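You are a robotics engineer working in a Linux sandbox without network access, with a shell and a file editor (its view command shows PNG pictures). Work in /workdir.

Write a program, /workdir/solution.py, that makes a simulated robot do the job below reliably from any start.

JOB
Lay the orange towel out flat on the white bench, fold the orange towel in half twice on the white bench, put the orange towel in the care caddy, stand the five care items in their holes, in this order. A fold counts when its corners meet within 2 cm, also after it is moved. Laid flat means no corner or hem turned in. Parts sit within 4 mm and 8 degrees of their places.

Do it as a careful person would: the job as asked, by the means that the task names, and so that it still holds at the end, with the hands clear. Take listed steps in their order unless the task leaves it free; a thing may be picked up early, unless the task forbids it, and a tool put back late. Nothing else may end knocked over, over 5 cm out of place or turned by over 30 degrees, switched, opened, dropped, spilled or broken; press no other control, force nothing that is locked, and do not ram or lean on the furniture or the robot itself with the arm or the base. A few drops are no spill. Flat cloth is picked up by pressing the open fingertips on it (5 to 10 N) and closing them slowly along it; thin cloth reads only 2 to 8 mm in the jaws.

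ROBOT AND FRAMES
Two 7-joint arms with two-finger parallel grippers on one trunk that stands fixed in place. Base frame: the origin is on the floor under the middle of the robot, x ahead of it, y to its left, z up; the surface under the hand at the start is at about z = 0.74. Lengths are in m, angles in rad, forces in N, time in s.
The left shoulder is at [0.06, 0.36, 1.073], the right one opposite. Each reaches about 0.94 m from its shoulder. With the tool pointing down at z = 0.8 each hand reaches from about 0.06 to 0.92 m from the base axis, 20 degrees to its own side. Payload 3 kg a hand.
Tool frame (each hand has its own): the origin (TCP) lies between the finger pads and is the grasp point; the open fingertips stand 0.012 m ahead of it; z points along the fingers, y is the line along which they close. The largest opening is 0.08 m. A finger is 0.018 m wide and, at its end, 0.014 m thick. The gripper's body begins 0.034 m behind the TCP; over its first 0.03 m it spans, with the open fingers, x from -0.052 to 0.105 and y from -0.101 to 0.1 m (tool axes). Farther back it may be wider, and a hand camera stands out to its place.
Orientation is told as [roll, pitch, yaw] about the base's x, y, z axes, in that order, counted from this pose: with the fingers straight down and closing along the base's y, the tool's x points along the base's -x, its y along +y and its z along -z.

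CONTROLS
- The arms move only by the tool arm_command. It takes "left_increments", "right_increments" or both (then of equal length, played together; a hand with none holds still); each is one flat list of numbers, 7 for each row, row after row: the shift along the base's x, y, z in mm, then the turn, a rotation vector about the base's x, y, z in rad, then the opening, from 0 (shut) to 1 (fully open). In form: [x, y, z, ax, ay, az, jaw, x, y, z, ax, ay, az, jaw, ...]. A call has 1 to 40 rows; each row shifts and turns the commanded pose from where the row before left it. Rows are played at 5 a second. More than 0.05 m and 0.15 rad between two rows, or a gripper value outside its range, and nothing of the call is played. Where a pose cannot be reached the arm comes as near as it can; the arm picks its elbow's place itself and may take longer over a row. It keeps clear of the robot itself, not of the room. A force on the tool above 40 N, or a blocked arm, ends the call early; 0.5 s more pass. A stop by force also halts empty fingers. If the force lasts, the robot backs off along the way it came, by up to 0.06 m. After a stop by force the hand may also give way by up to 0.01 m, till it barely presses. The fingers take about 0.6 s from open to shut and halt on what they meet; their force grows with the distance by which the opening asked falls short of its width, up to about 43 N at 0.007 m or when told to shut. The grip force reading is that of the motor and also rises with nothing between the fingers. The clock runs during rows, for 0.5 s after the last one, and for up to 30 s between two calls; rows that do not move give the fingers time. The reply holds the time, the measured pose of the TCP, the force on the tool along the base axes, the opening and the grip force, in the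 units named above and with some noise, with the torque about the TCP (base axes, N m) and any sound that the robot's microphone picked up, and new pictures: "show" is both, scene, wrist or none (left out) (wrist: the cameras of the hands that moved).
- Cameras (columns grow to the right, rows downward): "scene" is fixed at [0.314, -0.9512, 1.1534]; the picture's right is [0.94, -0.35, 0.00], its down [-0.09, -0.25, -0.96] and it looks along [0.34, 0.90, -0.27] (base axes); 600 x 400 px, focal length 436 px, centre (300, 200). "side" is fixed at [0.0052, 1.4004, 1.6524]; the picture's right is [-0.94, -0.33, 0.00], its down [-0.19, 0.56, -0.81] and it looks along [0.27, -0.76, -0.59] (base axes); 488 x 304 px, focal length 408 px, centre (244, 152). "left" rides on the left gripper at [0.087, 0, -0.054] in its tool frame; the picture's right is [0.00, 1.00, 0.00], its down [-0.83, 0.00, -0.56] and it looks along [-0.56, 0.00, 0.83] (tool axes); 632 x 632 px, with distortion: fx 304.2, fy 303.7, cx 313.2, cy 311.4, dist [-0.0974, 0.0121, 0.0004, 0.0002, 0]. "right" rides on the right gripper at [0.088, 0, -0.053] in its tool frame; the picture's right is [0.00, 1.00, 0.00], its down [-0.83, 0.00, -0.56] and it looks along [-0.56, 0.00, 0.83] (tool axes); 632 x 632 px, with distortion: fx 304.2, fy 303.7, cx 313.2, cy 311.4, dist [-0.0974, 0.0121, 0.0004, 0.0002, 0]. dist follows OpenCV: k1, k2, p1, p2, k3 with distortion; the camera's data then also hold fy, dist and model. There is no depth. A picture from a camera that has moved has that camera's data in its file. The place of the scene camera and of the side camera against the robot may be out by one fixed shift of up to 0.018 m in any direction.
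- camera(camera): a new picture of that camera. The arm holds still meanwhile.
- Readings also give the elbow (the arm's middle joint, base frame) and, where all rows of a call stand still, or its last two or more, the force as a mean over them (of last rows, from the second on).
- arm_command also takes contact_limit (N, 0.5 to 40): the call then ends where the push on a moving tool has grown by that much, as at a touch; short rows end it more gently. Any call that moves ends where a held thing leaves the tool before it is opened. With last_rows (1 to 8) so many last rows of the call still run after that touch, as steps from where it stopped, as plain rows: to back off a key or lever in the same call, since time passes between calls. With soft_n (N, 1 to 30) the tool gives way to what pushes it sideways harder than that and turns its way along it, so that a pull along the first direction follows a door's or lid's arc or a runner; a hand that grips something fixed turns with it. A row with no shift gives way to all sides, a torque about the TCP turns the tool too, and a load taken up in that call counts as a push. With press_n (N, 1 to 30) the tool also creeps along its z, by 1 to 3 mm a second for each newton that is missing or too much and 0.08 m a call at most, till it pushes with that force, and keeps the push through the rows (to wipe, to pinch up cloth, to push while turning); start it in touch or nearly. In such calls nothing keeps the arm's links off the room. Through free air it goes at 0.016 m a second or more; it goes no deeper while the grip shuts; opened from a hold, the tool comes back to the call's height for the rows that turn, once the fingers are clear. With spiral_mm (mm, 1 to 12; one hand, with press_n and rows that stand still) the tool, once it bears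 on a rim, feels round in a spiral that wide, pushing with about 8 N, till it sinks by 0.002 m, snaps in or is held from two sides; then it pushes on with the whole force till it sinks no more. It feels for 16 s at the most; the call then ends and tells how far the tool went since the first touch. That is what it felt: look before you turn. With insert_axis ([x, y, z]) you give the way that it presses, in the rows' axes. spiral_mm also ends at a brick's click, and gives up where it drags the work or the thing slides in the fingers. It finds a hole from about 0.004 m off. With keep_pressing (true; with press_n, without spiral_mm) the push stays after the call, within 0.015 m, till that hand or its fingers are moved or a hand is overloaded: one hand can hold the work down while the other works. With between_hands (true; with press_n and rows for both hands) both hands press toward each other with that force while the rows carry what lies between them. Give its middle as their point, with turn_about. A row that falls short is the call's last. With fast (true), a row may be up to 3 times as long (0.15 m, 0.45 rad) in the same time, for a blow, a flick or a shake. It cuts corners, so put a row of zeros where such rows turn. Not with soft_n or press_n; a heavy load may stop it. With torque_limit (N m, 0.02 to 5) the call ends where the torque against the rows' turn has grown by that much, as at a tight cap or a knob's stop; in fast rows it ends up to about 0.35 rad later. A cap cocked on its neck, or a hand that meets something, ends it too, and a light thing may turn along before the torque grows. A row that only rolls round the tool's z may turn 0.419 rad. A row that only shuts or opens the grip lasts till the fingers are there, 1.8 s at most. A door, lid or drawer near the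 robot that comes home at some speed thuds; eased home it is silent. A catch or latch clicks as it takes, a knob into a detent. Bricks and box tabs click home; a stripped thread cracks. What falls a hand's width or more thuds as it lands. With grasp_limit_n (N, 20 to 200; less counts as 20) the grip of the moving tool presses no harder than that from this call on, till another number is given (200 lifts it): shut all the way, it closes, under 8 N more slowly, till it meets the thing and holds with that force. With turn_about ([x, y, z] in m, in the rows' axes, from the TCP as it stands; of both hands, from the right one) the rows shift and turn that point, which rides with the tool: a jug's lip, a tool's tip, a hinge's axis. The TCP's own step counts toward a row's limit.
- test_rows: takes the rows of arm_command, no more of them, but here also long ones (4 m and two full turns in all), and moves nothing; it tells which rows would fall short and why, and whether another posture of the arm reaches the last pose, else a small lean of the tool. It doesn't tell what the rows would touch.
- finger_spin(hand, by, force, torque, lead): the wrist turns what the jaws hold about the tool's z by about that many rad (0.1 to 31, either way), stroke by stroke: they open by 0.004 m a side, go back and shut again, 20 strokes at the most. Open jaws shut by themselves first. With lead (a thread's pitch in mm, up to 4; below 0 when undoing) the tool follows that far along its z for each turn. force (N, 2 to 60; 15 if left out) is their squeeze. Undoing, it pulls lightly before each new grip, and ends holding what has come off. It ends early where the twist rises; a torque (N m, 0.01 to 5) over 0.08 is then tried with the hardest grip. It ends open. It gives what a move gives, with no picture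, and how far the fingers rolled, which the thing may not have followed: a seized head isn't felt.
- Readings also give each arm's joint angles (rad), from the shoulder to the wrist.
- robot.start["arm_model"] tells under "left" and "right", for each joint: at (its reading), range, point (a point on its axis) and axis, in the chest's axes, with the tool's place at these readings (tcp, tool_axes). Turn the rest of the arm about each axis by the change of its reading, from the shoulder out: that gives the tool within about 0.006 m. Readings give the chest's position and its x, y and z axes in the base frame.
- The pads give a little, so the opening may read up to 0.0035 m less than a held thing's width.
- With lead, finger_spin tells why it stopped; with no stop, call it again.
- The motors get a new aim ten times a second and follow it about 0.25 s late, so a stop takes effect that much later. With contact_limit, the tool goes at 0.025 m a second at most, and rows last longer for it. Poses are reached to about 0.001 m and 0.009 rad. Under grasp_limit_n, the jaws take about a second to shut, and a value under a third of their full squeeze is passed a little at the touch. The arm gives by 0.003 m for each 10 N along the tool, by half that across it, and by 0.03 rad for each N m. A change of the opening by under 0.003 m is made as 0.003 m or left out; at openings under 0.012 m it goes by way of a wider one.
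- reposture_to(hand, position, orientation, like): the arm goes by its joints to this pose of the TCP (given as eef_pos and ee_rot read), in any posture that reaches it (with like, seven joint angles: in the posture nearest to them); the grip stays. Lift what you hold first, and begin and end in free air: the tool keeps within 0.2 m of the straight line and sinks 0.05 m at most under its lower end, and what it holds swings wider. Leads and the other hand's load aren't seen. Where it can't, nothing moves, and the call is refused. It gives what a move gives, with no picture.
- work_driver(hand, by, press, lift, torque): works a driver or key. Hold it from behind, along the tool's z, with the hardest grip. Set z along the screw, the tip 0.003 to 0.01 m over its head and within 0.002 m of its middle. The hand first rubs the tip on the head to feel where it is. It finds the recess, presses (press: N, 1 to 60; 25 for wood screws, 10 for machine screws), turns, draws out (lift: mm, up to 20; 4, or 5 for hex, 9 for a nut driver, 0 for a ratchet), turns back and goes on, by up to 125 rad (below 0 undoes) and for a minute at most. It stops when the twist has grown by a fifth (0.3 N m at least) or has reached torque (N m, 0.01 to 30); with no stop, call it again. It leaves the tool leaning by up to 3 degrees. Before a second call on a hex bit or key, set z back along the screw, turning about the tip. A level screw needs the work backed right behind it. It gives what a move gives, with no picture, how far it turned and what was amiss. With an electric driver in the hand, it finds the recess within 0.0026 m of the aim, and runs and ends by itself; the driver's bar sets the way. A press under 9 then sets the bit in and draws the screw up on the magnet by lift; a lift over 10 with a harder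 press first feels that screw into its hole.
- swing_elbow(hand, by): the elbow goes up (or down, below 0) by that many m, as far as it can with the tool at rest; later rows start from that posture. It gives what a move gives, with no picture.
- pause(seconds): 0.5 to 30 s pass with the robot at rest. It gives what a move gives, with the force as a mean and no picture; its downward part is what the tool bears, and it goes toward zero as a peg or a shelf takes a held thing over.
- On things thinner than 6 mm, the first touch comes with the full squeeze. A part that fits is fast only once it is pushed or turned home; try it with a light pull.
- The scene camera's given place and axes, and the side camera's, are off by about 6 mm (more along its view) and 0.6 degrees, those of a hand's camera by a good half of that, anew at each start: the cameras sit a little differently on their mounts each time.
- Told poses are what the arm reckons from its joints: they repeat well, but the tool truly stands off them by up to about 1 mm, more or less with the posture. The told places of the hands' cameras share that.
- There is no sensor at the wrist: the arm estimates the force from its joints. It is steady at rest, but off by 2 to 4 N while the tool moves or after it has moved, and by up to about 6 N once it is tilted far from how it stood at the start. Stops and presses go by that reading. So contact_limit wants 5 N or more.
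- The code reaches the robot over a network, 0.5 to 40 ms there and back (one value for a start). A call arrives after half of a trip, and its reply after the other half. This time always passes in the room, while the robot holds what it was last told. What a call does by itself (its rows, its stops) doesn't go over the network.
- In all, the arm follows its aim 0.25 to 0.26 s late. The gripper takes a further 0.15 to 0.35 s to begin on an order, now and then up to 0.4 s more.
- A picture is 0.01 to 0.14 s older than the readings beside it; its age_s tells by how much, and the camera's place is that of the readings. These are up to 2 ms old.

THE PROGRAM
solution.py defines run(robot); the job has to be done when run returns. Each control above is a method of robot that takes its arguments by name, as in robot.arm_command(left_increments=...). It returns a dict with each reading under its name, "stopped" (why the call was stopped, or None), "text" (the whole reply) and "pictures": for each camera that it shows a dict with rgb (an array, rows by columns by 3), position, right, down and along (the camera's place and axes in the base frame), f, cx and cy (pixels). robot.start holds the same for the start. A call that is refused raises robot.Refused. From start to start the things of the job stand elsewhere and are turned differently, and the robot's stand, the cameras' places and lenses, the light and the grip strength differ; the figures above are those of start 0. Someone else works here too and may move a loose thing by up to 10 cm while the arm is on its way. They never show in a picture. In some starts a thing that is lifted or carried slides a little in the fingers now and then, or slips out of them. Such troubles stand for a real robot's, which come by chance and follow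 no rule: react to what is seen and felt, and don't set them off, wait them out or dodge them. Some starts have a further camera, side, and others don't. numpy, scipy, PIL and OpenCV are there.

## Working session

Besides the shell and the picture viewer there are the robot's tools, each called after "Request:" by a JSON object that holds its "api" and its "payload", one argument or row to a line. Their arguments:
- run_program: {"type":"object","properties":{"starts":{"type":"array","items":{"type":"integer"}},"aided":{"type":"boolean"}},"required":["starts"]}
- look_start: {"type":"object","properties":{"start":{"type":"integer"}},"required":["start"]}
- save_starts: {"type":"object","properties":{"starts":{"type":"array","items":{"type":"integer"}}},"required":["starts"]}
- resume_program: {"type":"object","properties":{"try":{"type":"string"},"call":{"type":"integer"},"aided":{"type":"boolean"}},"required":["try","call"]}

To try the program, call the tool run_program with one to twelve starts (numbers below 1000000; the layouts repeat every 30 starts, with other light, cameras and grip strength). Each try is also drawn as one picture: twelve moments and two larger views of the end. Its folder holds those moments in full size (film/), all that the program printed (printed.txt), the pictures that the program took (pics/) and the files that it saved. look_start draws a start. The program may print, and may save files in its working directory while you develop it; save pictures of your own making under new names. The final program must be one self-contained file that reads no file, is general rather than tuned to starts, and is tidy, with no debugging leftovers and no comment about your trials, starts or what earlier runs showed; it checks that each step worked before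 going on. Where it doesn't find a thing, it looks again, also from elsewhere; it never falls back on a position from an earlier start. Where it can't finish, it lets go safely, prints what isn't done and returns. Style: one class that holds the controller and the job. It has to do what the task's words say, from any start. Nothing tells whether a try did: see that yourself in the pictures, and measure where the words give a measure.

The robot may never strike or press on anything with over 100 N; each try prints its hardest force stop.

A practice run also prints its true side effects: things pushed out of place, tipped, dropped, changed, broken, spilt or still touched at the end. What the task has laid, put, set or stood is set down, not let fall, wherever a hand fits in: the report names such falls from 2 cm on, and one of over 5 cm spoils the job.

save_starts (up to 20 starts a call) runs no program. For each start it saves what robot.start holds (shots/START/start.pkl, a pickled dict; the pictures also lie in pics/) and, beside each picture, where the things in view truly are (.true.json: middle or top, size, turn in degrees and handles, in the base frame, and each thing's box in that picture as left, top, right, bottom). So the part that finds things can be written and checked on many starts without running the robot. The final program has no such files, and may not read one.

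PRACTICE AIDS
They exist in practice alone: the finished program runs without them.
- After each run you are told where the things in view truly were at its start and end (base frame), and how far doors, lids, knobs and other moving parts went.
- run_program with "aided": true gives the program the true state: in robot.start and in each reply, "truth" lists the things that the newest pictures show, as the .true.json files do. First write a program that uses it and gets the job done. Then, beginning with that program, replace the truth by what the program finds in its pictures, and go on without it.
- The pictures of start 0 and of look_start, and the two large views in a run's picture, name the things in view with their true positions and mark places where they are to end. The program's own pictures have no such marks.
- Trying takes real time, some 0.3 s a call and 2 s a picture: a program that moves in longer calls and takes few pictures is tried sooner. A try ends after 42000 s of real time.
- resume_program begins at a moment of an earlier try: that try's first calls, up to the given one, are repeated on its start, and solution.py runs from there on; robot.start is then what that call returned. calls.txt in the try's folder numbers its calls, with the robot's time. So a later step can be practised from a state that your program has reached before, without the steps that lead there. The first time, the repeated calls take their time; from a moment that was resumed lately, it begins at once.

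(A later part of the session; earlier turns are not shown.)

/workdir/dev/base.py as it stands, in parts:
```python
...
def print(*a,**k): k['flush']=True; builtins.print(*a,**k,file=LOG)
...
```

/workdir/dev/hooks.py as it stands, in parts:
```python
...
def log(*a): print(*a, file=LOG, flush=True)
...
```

```bash
cd /workdir/dev; for s in 0 1 2 10 12 13 14 19 20 22; do echo "== $s"; grep -E "^STATE|TCP|ENDS|^< (near_hem|corner_now)" ../runs/045_start$s/log.txt | tail -n 14 | awk '/^STATE flat/{buf=""} {buf=buf"\n"$0} END{print buf}' | cut -c1-250; done
```

```text
== 0

< near_hem {left: tip[0.333 0.01 ] a88 f0.2 l0.392/0.296, right: tip[ 0.318 -0.379] a93 f1.0 l0.293/0.392}
STATE carried L [-27 -14  67]=74 R [-79   9  52]=95 in [ -15 -369   -6]=369 out [  37 -392    9]=394 z [67 61  9  0] w 1.8 1.7 | [ 0.568 -0.005  0.553 -0.374  0.632 -0.383  0.595  0.009]
   TCP [ 0.568 -0.016  0.803] [ 0.555 -0.383  0.802]
< corner_now [0.591 0.005]
< corner_now [ 0.632 -0.382]
STATE carried L [-7 -9 28]=30 R [-43   7  11]=45 in [  38 -370   -5]=372 out [  74 -386   12]=393 z [28 23 12  0] w 1.8 1.7 | [ 0.574 -0.003  0.612 -0.373  0.655 -0.38   0.581  0.006]
   TCP [ 0.575 -0.014  0.765] [ 0.613 -0.382  0.764]
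STATE fold1 L [ -4 -30  26]=40 R [-63 -26  -7]=69 in [  47 -368  -22]=372 out [ 106 -372   11]=387 z [26  4 11  0] w 21.8 21.7 | [ 0.577 -0.033  0.624 -0.401  0.687 -0.375  0.581 -0.003]
ENDS (array([ 0.621, -0.4  ]), array([ 0.517, -0.021]), [np.float64(0.13414749602689063), np.float64(0.13056779971582255)])
STATE carried L [-14 -27   8]=31 R [-35  39  23]=57 in [-41 -20  37]=59 out [-20 -86  22]=91 z [ 8 45 22  0] w 21.8 3.2 | [ 0.562 -0.057  0.521 -0.077  0.556 -0.116  0.576 -0.03 ]
   TCP [ 0.523 -0.076  0.769]
STATE fold2 L [-13 -28   7]=32 R [-40  82 -27]=95 in [-50  28  -7]=58 out [-23 -82  27]=89 z [ 7  0 27  0] w 21.8 80.0 | [ 0.551 -0.031  0.501 -0.003  0.541 -0.085  0.564 -0.003]
ENDS (array([ 0.564, -0.208]), array([ 0.5  , -0.018]), [np.float64(0.13370306425875578), np.float64(0.12382128259046493)])
STATE stowed L [-32  15  -8]=36 R [ 37 -83   5]=91 in [ 42 -73   4]=84 out [-27  25  -9]=38 z [ 6 10  5 14] w 79.6 79.6 | [0.47  0.228 0.512 0.155 0.475 0.238 0.502 0.213]
== 1

STATE flat L [-289   -4  -12]=289 R [-294    4    0]=294 in [   9 -380    0]=380 out [  14 -388  -12]=388 z [ 0  0  0 12] w 45.3 79.8 | [ 0.281 -0.117  0.29  -0.497  0.584 -0.501  0.57  -0.113]
< near_hem {left: tip[ 0.277 -0.122] a84 f1.9 l0.386/0.290, right: tip[ 0.286 -0.503] a87 f1.1 l0.296/0.341}
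STATE carried L [-53  -5  35]=64 R [-71   7  54]=89 in [  16 -374    7]=374 out [  34 -386  -12]=388 z [47 54  0 12] w 1.5 2.1 | [ 0.507 -0.117  0.523 -0.491  0.594 -0.498  0.56  -0.112]
   TCP [ 0.516 -0.131  0.802] [ 0.526 -0.501  0.801]
< corner_now [ 0.563 -0.11 ]
< corner_now [ 0.594 -0.492]
STATE carried L [-18  -2  -1]=18 R [-36  17  15]=43 in [  35 -369    6]=371 out [  53 -388  -10]=392 z [10 16  1 11] w 1.5 2.1 | [ 0.539 -0.113  0.574 -0.482  0.61  -0.499  0.557 -0.111]
   TCP [ 0.546 -0.129  0.764] [ 0.576 -0.492  0.764]
STATE fold1 L [-4 -2  3]=5 R [ 2  7 13]=15 in [  60 -374   -1]=379 out [  54 -383  -11]=387 z [14 13  0 11] w 21.6 22.2 | [ 0.555 -0.115  0.615 -0.489  0.613 -0.496  0.559 -0.113]
ENDS (array([ 0.542, -0.509]), array([ 0.492, -0.122]), [np.float64(0.14621401901624925), np.float64(0.13786413715663742)])
== 2

STATE flat L [-283   -7  -11]=283 R [-294   -5    8]=294 in [   7 -386    8]=386 out [  18 -388  -11]=389 z [ 0  8  0 11] w 44.5 80.1 | [ 0.313 -0.187  0.32  -0.573  0.614 -0.568  0.596 -0.18 ]
< near_hem {left: tip[ 0.31  -0.186] a89 f1.0 l0.392/0.290, right: tip[ 0.317 -0.577] a87 f0.4 l0.296/0.392}
STATE carried L [-49 -12  28]=58 R [-37   4  67]=77 in [  24 -372   28]=374 out [  12 -388  -11]=388 z [39 67  0 11] w 1.9 1.9 | [ 0.53  -0.193  0.554 -0.565  0.591 -0.569  0.579 -0.181]
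   TCP [ 0.543 -0.196  0.803] [ 0.554 -0.553  0.804]
< corner_now [ 0.583 -0.188]
< corner_now [ 0.589 -0.569]
STATE carried L [-29 -21  -6]=36 R [-16   6  22]=28 in [  21 -362   21]=363 out [   8 -389   -7]=389 z [ 5 26  4 11] w 1.9 1.9 | [ 0.55  -0.203  0.571 -0.565  0.587 -0.571  0.579 -0.182]
   TCP [ 0.565 -0.206  0.764] [ 0.571 -0.553  0.763]
STATE fold1 L [-23 -16   9]=29 R [6 5 0]=8 in [   9 -367  -19]=368 out [ -20 -388  -10]=389 z [19  0  0 10] w 21.9 21.8 | [ 0.58  -0.201  0.589 -0.568  0.583 -0.573  0.603 -0.185]
ENDS (array([ 0.512, -0.573]), array([ 0.54 , -0.178]), [np.float64(0.14568766905049585), np.float64(0.13590336098644462)])
== 10

< near_hem {left: tip[ 0.311 -0.188] a90 f0.0 l0.392/0.296, right: tip[ 0.312 -0.581] a87 f2.1 l0.293/0.392}
STATE carried L [-28   7  41]=50 R [-23  20  43]=53 in [   0 -382   -2]=382 out [  -5 -395   -4]=395 z [49 47  4  8] w 2.5 2.3 | [ 0.547 -0.188  0.547 -0.57   0.57  -0.59   0.575 -0.195]
   TCP [ 0.547 -0.204  0.802] [ 0.548 -0.561  0.802]
< corner_now [ 0.578 -0.194]
< corner_now [ 0.57  -0.586]
STATE carried L [-19   3   8]=21 R [-27  14  10]=32 in [  -8 -382   -4]=382 out [   0 -393   -6]=393 z [14 10  0  6] w 2.5 2.3 | [ 0.559 -0.195  0.551 -0.577  0.578 -0.591  0.578 -0.198]
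   TCP [ 0.559 -0.211  0.766] [ 0.552 -0.568  0.764]
STATE fold1 L [20  2 11]=23 R [-44   5   5]=45 in [ -12 -384   -6]=384 out [  52 -387    0]=390 z [11  5  0  0] w 22.4 22.2 | [ 0.585 -0.197  0.573 -0.581  0.617 -0.586  0.565 -0.199]
ENDS (array([ 0.553, -0.595]), array([ 0.509, -0.207]), [np.float64(0.11986022007462971), np.float64(0.14401761811417474)])
STATE carried L [22  3  6]=23 R [-90  36  -8]=97 in [-59 -83  -5]=102 out [  53 -116    9]=128 z [ 7  2 10  1] w 22.4 1.9 | [ 0.583 -0.228  0.524 -0.311  0.614 -0.347  0.561 -0.231]
   TCP [ 0.509 -0.269  0.768]
STATE fold2 L [23  3  7]=24 R [-91  44  -2]=101 in [-71 -60  -5]=93 out [  43 -101    4]=110 z [8 3 5 1] w 22.4 80.0 | [ 0.583 -0.227  0.512 -0.287  0.603 -0.331  0.56  -0.23 ]
ENDS (array([ 0.542, -0.43 ]), array([ 0.507, -0.235]), [np.float64(0.1613046920786932), np.float64(0.15342424997726545)])
STATE stowed L [  7  12 -13]=19 R [  22 -122    2]=124 in [-42 -63   2]=76 out [-57  71 -13]=92 z [ 4  6  4 17] w 79.6 79.6 | [ 0.559  0.009  0.517 -0.054  0.495  0.068  0.552 -0.003]
== 12

< near_hem {left: tip[ 0.283 -0.135] a89 f0.1 l0.389/0.299, right: tip[ 0.282 -0.519] a85 f0.6 l0.290/0.389}
STATE carried L [-38  -7  62]=73 R [-63 -21  58]=88 in [  -6 -405   -6]=405 out [  19 -391   -2]=391 z [64 58  0  2] w 1.9 1.9 | [ 0.519 -0.131  0.513 -0.536  0.576 -0.515  0.557 -0.124]
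   TCP [ 0.519 -0.146  0.802] [ 0.518 -0.514  0.803]
< corner_now [ 0.556 -0.137]
< corner_now [ 0.58  -0.521]
STATE carried L [-31   4  26]=41 R [-42  31  20]=56 in [  23 -359   -6]=360 out [  34 -386    0]=387 z [26 20  0  0] w 1.9 1.9 | [ 0.538 -0.139  0.561 -0.498  0.603 -0.529  0.569 -0.143]
   TCP [ 0.54  -0.155  0.765] [ 0.563 -0.517  0.764]
STATE fold1 L [ -9 -46   9]=48 R [-35  14  39]=54 in [  42 -324   28]=328 out [  68 -384   -2]=390 z [11 39  0  2] w 21.8 21.8 | [ 0.557 -0.197  0.599 -0.521  0.634 -0.535  0.566 -0.151]
ENDS (array([ 0.57 , -0.553]), array([ 0.516, -0.163]), [np.float64(0.13203892408329776), np.float64(0.11088533599129602)])
STATE carried L [-10 -42   1]=43 R [-45  15  28]=55 in [-17  -5  48]=51 out [ 18 -62  21]=68 z [ 3 51 23  2] w 21.8 2.9 | [ 0.556 -0.213  0.539 -0.218  0.584 -0.233  0.566 -0.171]
   TCP [ 0.523 -0.218  0.77 ]
STATE fold2 L [ -8 -42   1]=43 R [-54  30 -12]=63 in [-23  49  -3]=54 out [ 23 -23  10]=34 z [ 3  0 12  2] w 21.8 79.9 | [ 0.552 -0.181  0.529 -0.132  0.583 -0.162  0.56  -0.139]
ENDS (array([ 0.542, -0.345]), array([ 0.518, -0.149]), [np.float64(0.13850879595460436), np.float64(0.12697500156888442)])
STATE stowed L [-41 -29  -7]=51 R [ 41 -76  19]=88 in [ 37 -18  11]=43 out [-45  29 -15]=56 z [12 23  4 19] w 79.9 79.9 | [ 0.466  0.014  0.503 -0.004  0.462  0.072  0.507  0.043]
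== 13

< near_hem {left: tip[ 0.296 -0.157] a88 f0.2 l0.392/0.299, right: tip[ 0.266 -0.552] a89 f0.4 l0.296/0.392}
STATE carried L [-32 -43  29]=61 R [-40  12  24]=48 in [ -29 -335   10]=336 out [ -21 -390   15]=391 z [30 40 16  1] w 7.2 2.1 | [ 0.522 -0.217  0.493 -0.552  0.533 -0.564  0.554 -0.174]
   TCP [ 0.533 -0.203  0.802] [ 0.506 -0.552  0.802]
< corner_now [ 0.59  -0.183]
< corner_now [ 0.541 -0.571]
STATE carried L [-12 -45   4]=47 R [-26  16  -6]=31 in [ -37 -330    1]=332 out [ -23 -391   11]=392 z [ 4  5 11  0] w 7.2 2.1 | [ 0.548 -0.221  0.511 -0.551  0.537 -0.567  0.56  -0.176]
   TCP [ 0.569 -0.206  0.765] [ 0.525 -0.552  0.764]
STATE fold1 L [ -1 -28  13]=31 R [-11   2  22]=25 in [ -19 -361   12]=362 out [  -9 -391    3]=391 z [13 25  3  0] w 22.2 22.2 | [ 0.565 -0.204  0.546 -0.565  0.557 -0.567  0.566 -0.176]
ENDS (array([ 0.489, -0.564]), array([ 0.52 , -0.173]), [np.float64(0.14368907023213578), np.float64(0.1447387184324151)])
STATE carried L [  1 -19   5]=20 R [19 19 15]=31 in [  7 -14  44]=47 out [-11 -52  34]=63 z [ 5 49 34  0] w 22.2 2.4 | [ 0.551 -0.262  0.558 -0.276  0.539 -0.295  0.55  -0.243]
   TCP [ 0.502 -0.259  0.768]
STATE fold2 L [  1 -19   4]=19 R [ 29  59 -31]=73 in [33 47 -4]=58 out [  5 -31  31]=44 z [ 4  0 31  0] w 22.2 79.8 | [ 0.551 -0.262  0.584 -0.215  0.555 -0.274  0.55  -0.243]
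ENDS (array([ 0.489, -0.419]), array([ 0.509, -0.213]), [np.float64(0.13716538172233966), np.float64(0.15133144562420214)])
STATE stowed L [-15  29 -17]=37 R [ 39 -13  14]=43 in [44 -2 18]=48 out [-10  40 -13]=43 z [ 8 26 12 25] w 79.8 79.8 | [ 0.481  0.019  0.525  0.017  0.486  0.03   0.496 -0.01 ]
== 14

STATE flat L [-290  -14   11]=291 R [-286   -7   -9]=286 in [   6 -388   -8]=388 out [   2 -395   12]=395 z [12  4 13  1] w 45.2 80.2 | [ 0.31  -0.039  0.316 -0.427  0.602 -0.42   0.6   -0.025]
< near_hem {left: tip[ 0.302 -0.037] a89 f0.4 l0.392/0.296, right: tip[ 0.313 -0.426] a90 f0.0 l0.293/0.392}
STATE carried L [-40 -12  60]=73 R [-57  14  33]=67 in [   8 -367  -16]=367 out [  25 -393   11]=394 z [62 46 13  2] w 1.9 1.9 | [ 0.539 -0.033  0.547 -0.4    0.604 -0.414  0.579 -0.021]
   TCP [ 0.54  -0.046  0.802] [ 0.551 -0.416  0.801]
< corner_now [ 0.583 -0.038]
< corner_now [ 0.604 -0.419]
STATE carried L [-23 -17  23]=37 R [-22   9   2]=24 in [  23 -360   -9]=361 out [  22 -386   12]=387 z [24 15 13  1] w 1.9 0.0 | [ 0.564 -0.041  0.587 -0.401  0.609 -0.41   0.587 -0.024]
   TCP [ 0.565 -0.054  0.764] [ 0.585 -0.417  0.764]
== 19

STATE flat L [-291   -8   17]=292 R [-292   14   10]=293 in [ -12 -372   -3]=372 out [ -11 -394    4]=394 z [17 14  4  0] w 45.2 79.8 | [ 0.34   0.027  0.328 -0.345  0.62  -0.359  0.631  0.035]
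< near_hem {left: tip[0.342 0.044] a88 f3.3 l0.020/0.041, right: tip[ 0.327 -0.347] a90 f0.0 l0.299/0.392}
STATE carried L [-38 -33  59]=78 R [-41  -2  56]=69 in [ -12 -362    1]=362 out [  -9 -393    4]=393 z [59 60  4  0] w 2.5 2.3 | [ 0.577  0.002  0.565 -0.36   0.606 -0.358  0.615  0.035]
   TCP [0.577 0.001 0.802] [ 0.566 -0.342  0.801]
< corner_now [0.612 0.015]
< corner_now [ 0.606 -0.36 ]
STATE carried L [-22 -51  22]=60 R [-23  -3  23]=33 in [  -7 -344    1]=344 out [  -6 -392    0]=392 z [22 23  0  0] w 2.5 2.3 | [ 0.593 -0.016  0.586 -0.36   0.609 -0.357  0.615  0.035]
   TCP [ 0.593 -0.017  0.764] [ 0.587 -0.342  0.764]
STATE fold1 L [ 32 -35   1]=47 R [21  1  0]=21 in [ -10 -355   -1]=355 out [   1 -391    0]=391 z [1 0 0 0] w 22.4 22.2 | [ 0.648  0.     0.638 -0.355  0.617 -0.356  0.616  0.035]
ENDS (array([ 0.56 , -0.359]), array([0.574, 0.035]), [np.float64(0.15288391003150564), np.float64(0.15773269731801404)])
== 20

STATE flat L [-293   -9    4]=293 R [-293   -7    6]=293 in [   1 -391    0]=391 out [   1 -393   -2]=393 z [8 8 2 4] w 45.0 80.0 | [ 0.34  -0.128  0.341 -0.519  0.634 -0.512  0.633 -0.119]
< near_hem {left: tip[ 0.346 -0.124] a92 f0.2 l0.392/0.296, right: tip[ 0.346 -0.516] a89 f0.1 l0.290/0.392}
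STATE carried L [-41 -17  64]=78 R [-76  10  51]=92 in [ -24 -366  -16]=367 out [  11 -393   -3]=393 z [69 53  2  5] w 1.5 1.5 | [ 0.579 -0.138  0.555 -0.504  0.631 -0.514  0.62  -0.121]
   TCP [ 0.582 -0.121  0.802] [ 0.581 -0.51   0.803]
< corner_now [ 0.62  -0.145]
< corner_now [ 0.631 -0.517]
STATE carried L [-40 -15  35]=55 R [-62   5   2]=62 in [   8 -372  -36]=374 out [  30 -392   -3]=393 z [40  4  2  5] w 1.5 0.0 | [ 0.581 -0.141  0.589 -0.513  0.651 -0.518  0.621 -0.126]
   TCP [ 0.599 -0.141  0.774] [ 0.605 -0.514  0.772]
== 22

< near_hem {left: tip[ 0.298 -0.062] a89 f0.1 l0.386/0.299, right: tip[ 0.319 -0.442] a91 f0.5 l0.281/0.389}
STATE carried L [-20 -11  65]=69 R [-37  -9  47]=60 in [  11 -390  -18]=391 out [  28 -392    0]=393 z [65 47  0  0] w 2.0 2.4 | [ 0.537 -0.049  0.548 -0.439  0.585 -0.43   0.557 -0.038]
   TCP [ 0.538 -0.062  0.802] [ 0.547 -0.419  0.802]
< corner_now [ 0.56  -0.046]
< corner_now [ 0.586 -0.434]
STATE carried L [ -9 -12  28]=32 R [-18  -9  10]=22 in [  26 -388  -18]=389 out [  35 -391    0]=393 z [28 10  0  0] w 2.0 2.4 | [ 0.542 -0.051  0.568 -0.439  0.586 -0.43   0.551 -0.039]
   TCP [ 0.543 -0.064  0.765] [ 0.567 -0.419  0.765]
STATE fold1 L [24 -9  0]=26 R [ 9 -3  3]=10 in [   0 -382    3]=382 out [  15 -388    0]=388 z [0 3 0 0] w 22.1 22.4 | [ 0.595 -0.051  0.595 -0.433  0.586 -0.43   0.571 -0.042]
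ENDS (array([ 0.528, -0.432]), array([ 0.52, -0.04]), [np.float64(0.1408859237843031), np.float64(0.15088461822795263)])
STATE carried L [24 -9  0]=26 R [31 24 34]=52 in [ -9 -28  48]=56 out [-16 -61  14]=65 z [ 0 48 14  0] w 22.1 3.1 | [ 0.592 -0.084  0.583 -0.112  0.552 -0.136  0.568 -0.075]
   TCP [ 0.517 -0.113  0.769]
STATE fold2 L [25 -8  0]=26 R [22 12 -8]=26 in [-3 61 11]=62 out [ 0 41 19]=45 z [ 0 11 19  0] w 22.1 79.9 | [ 0.583 -0.076  0.58  -0.015  0.558 -0.027  0.558 -0.068]
ENDS (array([ 0.514, -0.232]), array([ 0.508, -0.009]), [np.float64(0.15082250801692804), np.float64(0.14502812352203265)])
STATE stowed L [-5 11 -8]=14 R [ 5 18  0]=19 in [ 65 -34   0]=73 out [ 55 -41  -8]=69 z [ 4  4  4 12] w 79.6 79.9 | [0.5   0.196 0.565 0.162 0.56  0.144 0.505 0.185]
```

```bash
cd /workdir/dev; cat > t19.py <<'E'
import glob,re,numpy as np
np.set_printoptions(precision=1,suppress=True,linewidth=200)
R=[]
for d in sorted(glob.glob('/workdir/runs/045*')):
    k=0
    for l in open(d+'/log.txt'):
        if l.startswith('PINCH'):
            w=l.split(); R.append([int(d.split('start')[1]),k//2,w[1]=='l',*map(float,[w[2],w[3],w[5],w[7],w[9],w[11],w[13],w[15],w[17],w[18],w[19],w[21]])]); k+=1
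R=np.array(R,float)
print('start cyc left fc bite z0 side hem held w g offx offy offz pic')
for b in (14,18,22,26):
    print('bite',b); S=R[R[:,4]==b]; S=S[np.argsort(S[:,3],kind='stable')]
    for r in S: print(' '.join('%4.0f'%v if i!=9 else '%4.1f'%v for i,v in enumerate(r)))
E
python3 t19.py
```

```text
start cyc left fc bite z0 side hem held w g offx offy offz pic
bite 14
   1    4    0    8   14    0  286  387    1  1.8   12  -10   -8  -24   40
   1    5    1    8   14    0  289  381    0 44.7    0   -9    6 -109   43
  12    1    0    8   14   14  284  385    1  1.9   23   -1    8   -1   32
  20    1    0    8   14    6  287  388    1  2.0   20    0    8   -1   30
   0    2    1   12   14    9  295  393    1  1.8   30    0   10    1   26
   1    1    1   12   14    0  291  390    0 45.0    0  -14    4 -106   28
  13    2    0   12   14    2  287  394    0 45.3    0  -16    5 -107   37
  14    3    0   12   14    4  285  390    1  2.3    5    0   11   -9   38
  20    0    0   12   14    4  295  389    1  1.8   32   -1    9  -10   26
  22    1    1   12   14    7  291  394    1  1.7   11    0    7   -6   26
   1    2    0   17   14    0  284  390    1  2.4   16   -0   11  -13   32
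   1    6    0   17   14    0  283  390    0 45.0    0  -12    6 -110   46
   1    4    1   24   14    0  292  387    1  1.8   21   -6   23  -16   39
  14    3    1   24   14    8  292  390    0 45.2    0    0    6  -95   38
  14    4    1   24   14   12  290  384    1  1.9   32    1   24    2   43
   2    0    0   24   14    6  290  390    1  1.9   44   -0   23   -7   24
  20    0    1   24   14    7  296  389    0 44.5    0   -6   24  -99   26
bite 18
   0    0    1    8   18    9  285  396    1  2.0   29    0    7    2   19
  13    0    0    8   18    2  286  396    0 44.4    0  -11    6 -102   31
  14    1    1    8   18    9  291  387    1  1.9   20    0    8    2   31
  20    1    1    8   18   10  295  388    1  2.0   17   -0    9    0   29
   0    0    0   12   18    0  294  396    0 45.2    0  -13    5 -108   19
   0    3    1   12   18    8  294  393    1  1.8   36    0   13    1   30
   1    0    1   12   18    0  291  397    0 45.0    0   -9    7 -109   25
  14    0    0   12   18    5  285  385    0 45.2    0  -15    9 -106   28
  19    3    0   12   18    5  296  373    1  1.7   42   -0   12  -10   36
   2    1    0   12   18    8  293  383    1  1.9   38   -0   11    1   28
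  22    3    1   12   18    7  295  391    1  2.0   21    1   12   -0   33
   0    1    1   17   18    8  290  396    1  1.8   33    0   15    2   22
   1    3    1   17   18    0  290  387    1  1.8   11   -3   16  -14   35
  12    2    1   17   18    6  296  382    1  1.9   34   -1   12   -3   35
  19    2    0   17   18    6  294  384    0 44.8    0  -11    2 -108   30
  19    3    1   17   18   15  289  373    1  2.1   29   -8   10   -0   35
  22    0    1   17   18    7  288  396    1  2.0   18   -0   14    0   20
  22    1    0   17   18    0  288  394    0 44.9    0  -14   10 -109   26
  13    0    1   24   18    0  292  396    0 45.3    0   -7   22 -104   31
  13    2    1   24   18    3  295  394    1  1.8   34   -1   25  -14   37
  19    1    1   24   18   14  286  384    1  2.7    7    1    6    1   24
bite 22
  22    3    0    8   22    3  285  391    1  1.7   24   -1    7  -14   34
   0    1    0   12   22    0  294  396    1  1.4   26   -7   11  -18   23
  12    0    1   12   22   11  294  392    1  1.9   26   -0   10    1   27
  12    2    0   12   22   15  288  382    1  1.9   34   -1   15   -2   36
  14    1    0   12   22    0  284  387    0 44.8    0  -13    9 -104   31
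  22    0    0   12   22    0  294  396    1  2.0    6   -0    7  -18   21
  12    0    0   17   22    6  289  392    1  2.2   19   -1   16   -1   28
  13    1    1   17   22    2  293  393    1  1.8   34   -0   15   -4   34
  19    1    0   17   22    6  295  384    1  2.1   33    0   11   -1   25
   1    3    0   24   22    0  285  387    1  2.7   16    1   19  -13   36
  13    1    0   24   22    4  285  393    0 44.4    0  -21   16 -107   34
  19    0    1   24   22    9  282  393    1  2.7   18    0    3   -1   20
  19    0    0   24   22    5  296  393    1  1.5   26    0   15   -1   21
  19    2    1   24   22   14  287  384    1  2.5   30    1    2   -3   30
   2    0    1   24   22    0  293  390    1  1.9   43   -0   13  -13   23
   2    1    1   24   22    0  293  383    1  1.9   33  -11   19   -4   27
bite 26
   0    2    0    8   26    0  290  393    1  2.3   28    0    4  -13   27
  12    1    1    8   26   10  292  385    1  1.9   34   -1    6    3   31
  14    2    0    8   26    1  286  388    1  1.9   29   -0   10   -1   35
  22    2    0    8   26    0  295  393    1  2.0   14    0    3  -13   30
   1    0    0   12   26    0  292  397    0 45.3    0  -15   10 -108   25
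   1    1    0   12   26    0  290  390    1  2.4   17   -1    6  -12   28
   1    2    1   12   26    0  294  390    1  1.8   13   -8   10  -13   31
   1    5    0   12   26    0  292  381    1  2.4   21    0    9  -13   43
  14    4    0   12   26    4  283  384    1  1.9   32    0   14    0   44
   0    3    0   24   26    1  290  393    1  2.0   42   -1   20  -13   31
   1    6    1   24   26    0  294  390    1  1.8   21   -0   26    1   46
  14    0    1   24   26    5  296  385    1  1.9   31    0   20    5   28
  14    2    1   24   26    7  289  388    1  1.9   23   -0   21    4   34
  22    2    1   24   26    8  289  393    1  2.0   18    1   20    4   29
```

```bash
cd /workdir/dev; for s in 1 2 19 22; do echo "== $s"; awk '/^> fold_across/{p=1} p{print} /^< fold_across/{exit}' ../runs/045_start$s/log.txt | sed 's/ Q .*//' | cut -c1-190; grep END\  ../runs/045_start$s/log.txt; done
```

```text
== 1
> fold_across <(1049, 2)> 
> take_end <(1049, 2)> 2 
      #294 t=549.8 r[ 0.533 -0.445  0.811  0.002 -0.005  0.131] F[0.2, 1.4, -1.3] w0.0363 g0 
      #295 t=551.1 r[ 0.534 -0.444  0.766 -0.007  0.001  0.129] F[0.8, -0.6, -2.0] w0.0363 g0 
      #296 t=553.2 r[ 0.534 -0.444  0.755 -0.007  0.001  0.129] F[0.5, -0.3, -2.8] w0.0363 g0 
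      #297 t=554.6 r[ 0.534 -0.444  0.754 -0.007 -0.001  0.129] F[-0.8, -0.1, -0.2] w0.0363 g0 
      #298 t=555.9 r[ 0.534 -0.444  0.754 -0.005 -0.001  0.129] F[-1.9, 0.5, 4.4] w0.0363 g0 
      #299 t=557.4 r[ 0.54  -0.479  0.754 -0.002 -0.     0.131] F[-1.4, 1.3, 7.0] w0.0363 g1 
      #300 t=558.7 r[ 0.538 -0.479  0.81  -0.003 -0.     0.131] F[1.0, 0.1, -2.3] w0.0363 g0 
      #301 t=561.5 r[ 0.558 -0.292  1.191 -0.295 -0.002  0.   ] F[-0.6, 1.0, -2.2] w0.0801 g0 
   PIC 58 #302 right take_end ([[0.617, -0.524, 0.725], [0.621, -0.524, 0.736], [0.556, -0.146, 0.754], [0.559, -0.144, 0.751]], 0.48)
      #303 t=564.3 r[ 0.553 -0.591  0.841 -0.154  1.097  0.141] F[0.6, -0.4, 1.2] w0.0501 g0 
      #304 t=565.6 r[ 0.552 -0.58   0.749 -0.148  1.088  0.133] F[-0.2, 0.0, 1.2] w0.0501 g0 
      #305 t=568.3 r[ 0.544 -0.53   0.75  -0.145  1.086  0.131] F[0.1, -1.0, -0.3] w0.0501 g0 {'contact_limit': 10}
      #306 t=569.8 r[ 0.544 -0.529  0.75  -0.144  1.086  0.132] F[-0.3, -0.6, -1.1] w0.0000 g16 
      #307 t=571.3 r[ 0.544 -0.529  0.75  -0.144  1.086  0.132] F[-0.4, -0.5, -1.1] w0.0501 g0 
      #308 t=573.5 r[ 0.553 -0.591  0.89  -0.154  1.09   0.138] F[-0.1, -0.1, 0.6] w0.0501 g0 
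< take_end None t=574 #308 real=1257
< fold_across False t=574 #308 real=1257
END {mount: {left: [-0.001  0.002  0.007], right: [ 0.004 -0.    -0.002]}, near_x: 0.2380, right_y: -0.5120, caddy: {middle: [0.443 0.054], along: [1. 0.]}}
== 2
> fold_across <(1068, 2)> 
> take_end <(1068, 2)> 2 
      #312 t=662.0 r[ 0.516 -0.508  0.81   0.002  0.002 -0.068] F[1.1, -0.8, 0.0] w0.0360 g0 
      #313 t=663.4 r[ 0.516 -0.508  0.767  0.002  0.002 -0.075] F[-0.3, -1.3, 1.1] w0.0360 g0 
      #314 t=665.5 r[ 0.517 -0.509  0.755  0.002  0.002 -0.076] F[1.7, -1.4, 0.9] w0.0360 g0 
      #315 t=666.8 r[ 0.517 -0.509  0.754  0.002 -0.    -0.076] F[1.4, -2.4, 4.7] w0.0360 g0 
      #316 t=668.1 r[ 0.517 -0.509  0.754  0.002 -0.    -0.076] F[0.4, -1.9, 8.2] w0.0360 g0 
      #317 t=670.4 r[ 0.513 -0.576  0.754  0.004 -0.    -0.075] F[-0.1, 2.0, 5.8] w0.0359 g0 
      #318 t=671.9 r[ 0.512 -0.576  0.811  0.002  0.001 -0.077] F[-0.6, 0.8, -0.9] w0.0360 g0 
      #319 t=675.3 r[ 0.508 -0.388  1.19  -0.302 -0.004  0.005] F[0.6, -0.8, -0.1] w0.0801 g0 
   PIC 55 #320 right take_end ([[0.579, -0.629, 0.717], [0.585, -0.628, 0.724], [0.572, -0.266, 0.76], [0.595, -0.25, 0.751]], 0.49)
      #321 t=678.1 r[ 0.505 -0.691  0.84   0.069  1.101 -0.065] F[0.6, -2.5, 0.5] w0.0500 g0 
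      #322 t=680.0 r[ 0.506 -0.678  0.752  0.067  1.096 -0.061] F[2.8, -2.1, -2.5] w0.0500 g0 
      #323 t=682.6 r[ 0.51  -0.627  0.749  0.067  1.096 -0.061] F[0.9, -1.9, -1.3] w0.0500 g0 {'contact_limit': 10}
      #324 t=684.5 r[ 0.51  -0.627  0.748  0.067  1.101 -0.061] F[0.7, -1.4, 0.2] w0.0017 g44 
      #325 t=686.2 r[ 0.51  -0.627  0.748  0.066  1.101 -0.062] F[0.7, -1.3, -0.1] w0.0496 g0 
      #326 t=688.4 r[ 0.505 -0.689  0.89   0.07   1.098 -0.064] F[1.0, -0.7, -0.4] w0.0496 g0 
< take_end None t=688 #326 real=1537
< fold_across False t=688 #326 real=1537
END {mount: {left: [ 0.001 -0.001  0.   ], right: [ 0.004 -0.003 -0.   ]}, near_x: 0.2870, right_y: -0.6090, caddy: {middle: [ 0.493 -0.043], along: [1. 0.]}}
== 19
> fold_across <(1079, 2)> 
> take_end <(1079, 2)> 2 
      #232 t=444.9 r[ 0.562 -0.294  0.811  0.003 -0.    -0.038] F[-0.7, -1.2, 0.0] w0.0359 g0 
      #233 t=446.2 r[ 0.562 -0.294  0.766  0.003 -0.    -0.038] F[-0.7, 0.5, -0.7] w0.0359 g0 
      #234 t=448.4 r[ 0.562 -0.293  0.755  0.003 -0.    -0.038] F[-0.3, 0.7, -0.5] w0.0359 g0 
      #235 t=449.7 r[ 0.563 -0.293  0.754  0.003 -0.    -0.038] F[-1.6, 0.9, 4.4] w0.0359 g0 
      #236 t=452.4 r[ 0.559 -0.374  0.754  0.005 -0.    -0.037] F[-0.5, 1.3, 3.2] w0.0359 g0 
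      #237 t=453.7 r[ 0.559 -0.374  0.813  0.004 -0.    -0.038] F[-0.7, 0.7, -1.5] w0.0359 g0 
      #238 t=456.6 r[ 0.573 -0.189  1.191 -0.305 -0.004  0.005] F[-0.9, -0.3, -1.0] w0.0800 g0 
   PIC 48 #239 right take_end ([[0.63, -0.419, 0.714], [0.614, -0.425, 0.72], [0.607, -0.04, 0.741], [0.64, -0.073, 0.742]], 0.52)
      #240 t=459.4 r[ 0.555 -0.488  0.84   0.027  1.105 -0.026] F[-0.9, -1.3, -1.7] w0.0500 g0 
      #241 t=460.6 r[ 0.556 -0.477  0.751  0.025  1.1   -0.023] F[-2.1, -1.0, -1.4] w0.0500 g0 
      #242 t=463.2 r[ 0.557 -0.424  0.749  0.023  1.098 -0.023] F[-0.4, -2.6, -2.0] w0.0500 g0 {'contact_limit': 10}
      #243 t=465.0 r[ 0.557 -0.424  0.75   0.025  1.1   -0.023] F[-0.6, -3.2, 1.7] w0.0017 g42 
      #244 t=466.5 r[ 0.556 -0.424  0.749  0.024  1.101 -0.024] F[-1.3, -1.3, -2.3] w0.0500 g0 
      #245 t=468.6 r[ 0.555 -0.486  0.89   0.022  1.094 -0.016] F[-1.6, -1.6, -2.7] w0.0500 g0 
< take_end None t=469 #245 real=1029
< fold_across False t=469 #245 real=1029
END {mount: {left: [0.001 0.    0.004], right: [-0.002 -0.004 -0.001]}, near_x: 0.2930, right_y: -0.4070, caddy: {middle: [0.495 0.153], along: [1. 0.]}}
== 22
> fold_across <(1071, 2)> 
> take_end <(1071, 2)> 2 
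      #222 t=421.0 r[ 0.527 -0.367  0.811  0.002  0.     0.023] F[0.9, 0.5, 0.7] w0.0360 g0 
      #223 t=422.3 r[ 0.527 -0.367  0.767 -0.002 -0.     0.014] F[-0.6, 0.3, 0.1] w0.0360 g0 
      #224 t=424.4 r[ 0.527 -0.367  0.755 -0.002 -0.     0.014] F[0.3, 0.2, 0.9] w0.0360 g0 
      #225 t=425.7 r[ 0.527 -0.367  0.755  0.     0.     0.014] F[-0.7, 0.2, 4.2] w0.0360 g0 
      #226 t=427.1 r[ 0.527 -0.367  0.754  0.     0.     0.014] F[-1.7, 0.0, 7.8] w0.0360 g0 
      #227 t=429.0 r[ 0.528 -0.419  0.754  0.     0.     0.016] F[-0.4, 2.5, 9.0] w0.0360 g0 
      #228 t=430.3 r[ 0.527 -0.42   0.812 -0.002 -0.     0.014] F[-0.2, 0.5, -0.4] w0.0360 g0 
      #229 t=433.1 r[ 0.572 -0.238  1.189 -0.302 -0.004  0.006] F[0.3, 0.1, 0.0] w0.0799 g0 
   PIC 46 #230 right take_end ([[0.597, -0.481, 0.728], [0.583, -0.475, 0.725], [0.566, -0.09, 0.741], [0.59, -0.098, 0.741]], 0.5)
      #231 t=436.1 r[ 0.532 -0.532  0.84  -0.036  1.102  0.031] F[0.6, 0.1, 2.5] w0.0500 g0 
      #232 t=437.2 r[ 0.531 -0.522  0.751 -0.038  1.1    0.04 ] F[1.0, 0.3, 2.6] w0.0500 g0 
      #233 t=439.8 r[ 0.531 -0.469  0.749 -0.041  1.102  0.033] F[0.6, 0.6, 2.2] w0.0500 g0 {'contact_limit': 10}
      #234 t=441.3 r[ 0.531 -0.469  0.749 -0.042  1.095  0.031] F[0.8, 0.4, 3.1] w0.0031 g24 
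< take_end ([ 0.53  -0.482], [ 0.516 -0.091]) t=441 #234 real=962
      #235 t=442.6 r[ 0.53  -0.444  0.799 -0.026  0.606  0.033] F[0.4, -1.0, 1.1] w0.0031 g24 
      #236 t=448.1 r[ 0.517 -0.113  0.769  0.002 -0.002  0.03 ] F[0.3, 0.2, 2.6] w0.0031 g24 
STATE carried L [24 -9  0]=26 R [31 24 34]=52 in [ -9 -28  48]=56 out [-16 -61  14]=65 z [ 0 48 14  0] w 22.1 3.1 | [ 0.592 -0.084  0.583 -0.112  0.552 -0.136  0.568 -0.075]
   TCP [ 0.517 -0.113  0.769]
      #238 t=448.8 r[ 0.518 -0.114  0.762  0.    -0.002  0.03 ] F[0.5, 0.2, 1.2] w0.0031 g24 
      #239 t=450.1 r[ 0.518 -0.114  0.762  0.002 -0.002  0.03 ] F[0.2, 0.5, 0.6] w0.0221 g0 
      #240 t=452.6 r[ 0.515 -0.074  0.832  0.002 -0.002  0.03 ] F[-0.2, -0.8, -0.5] w0.0221 g0 
< fold_across True t=453 #240 real=1024
END {mount: {left: [0.    0.003 0.004], right: [-0.003 -0.002 -0.004]}, near_x: 0.2920, right_y: -0.4530, caddy: {middle: [0.496 0.101], along: [1. 0.]}}
```

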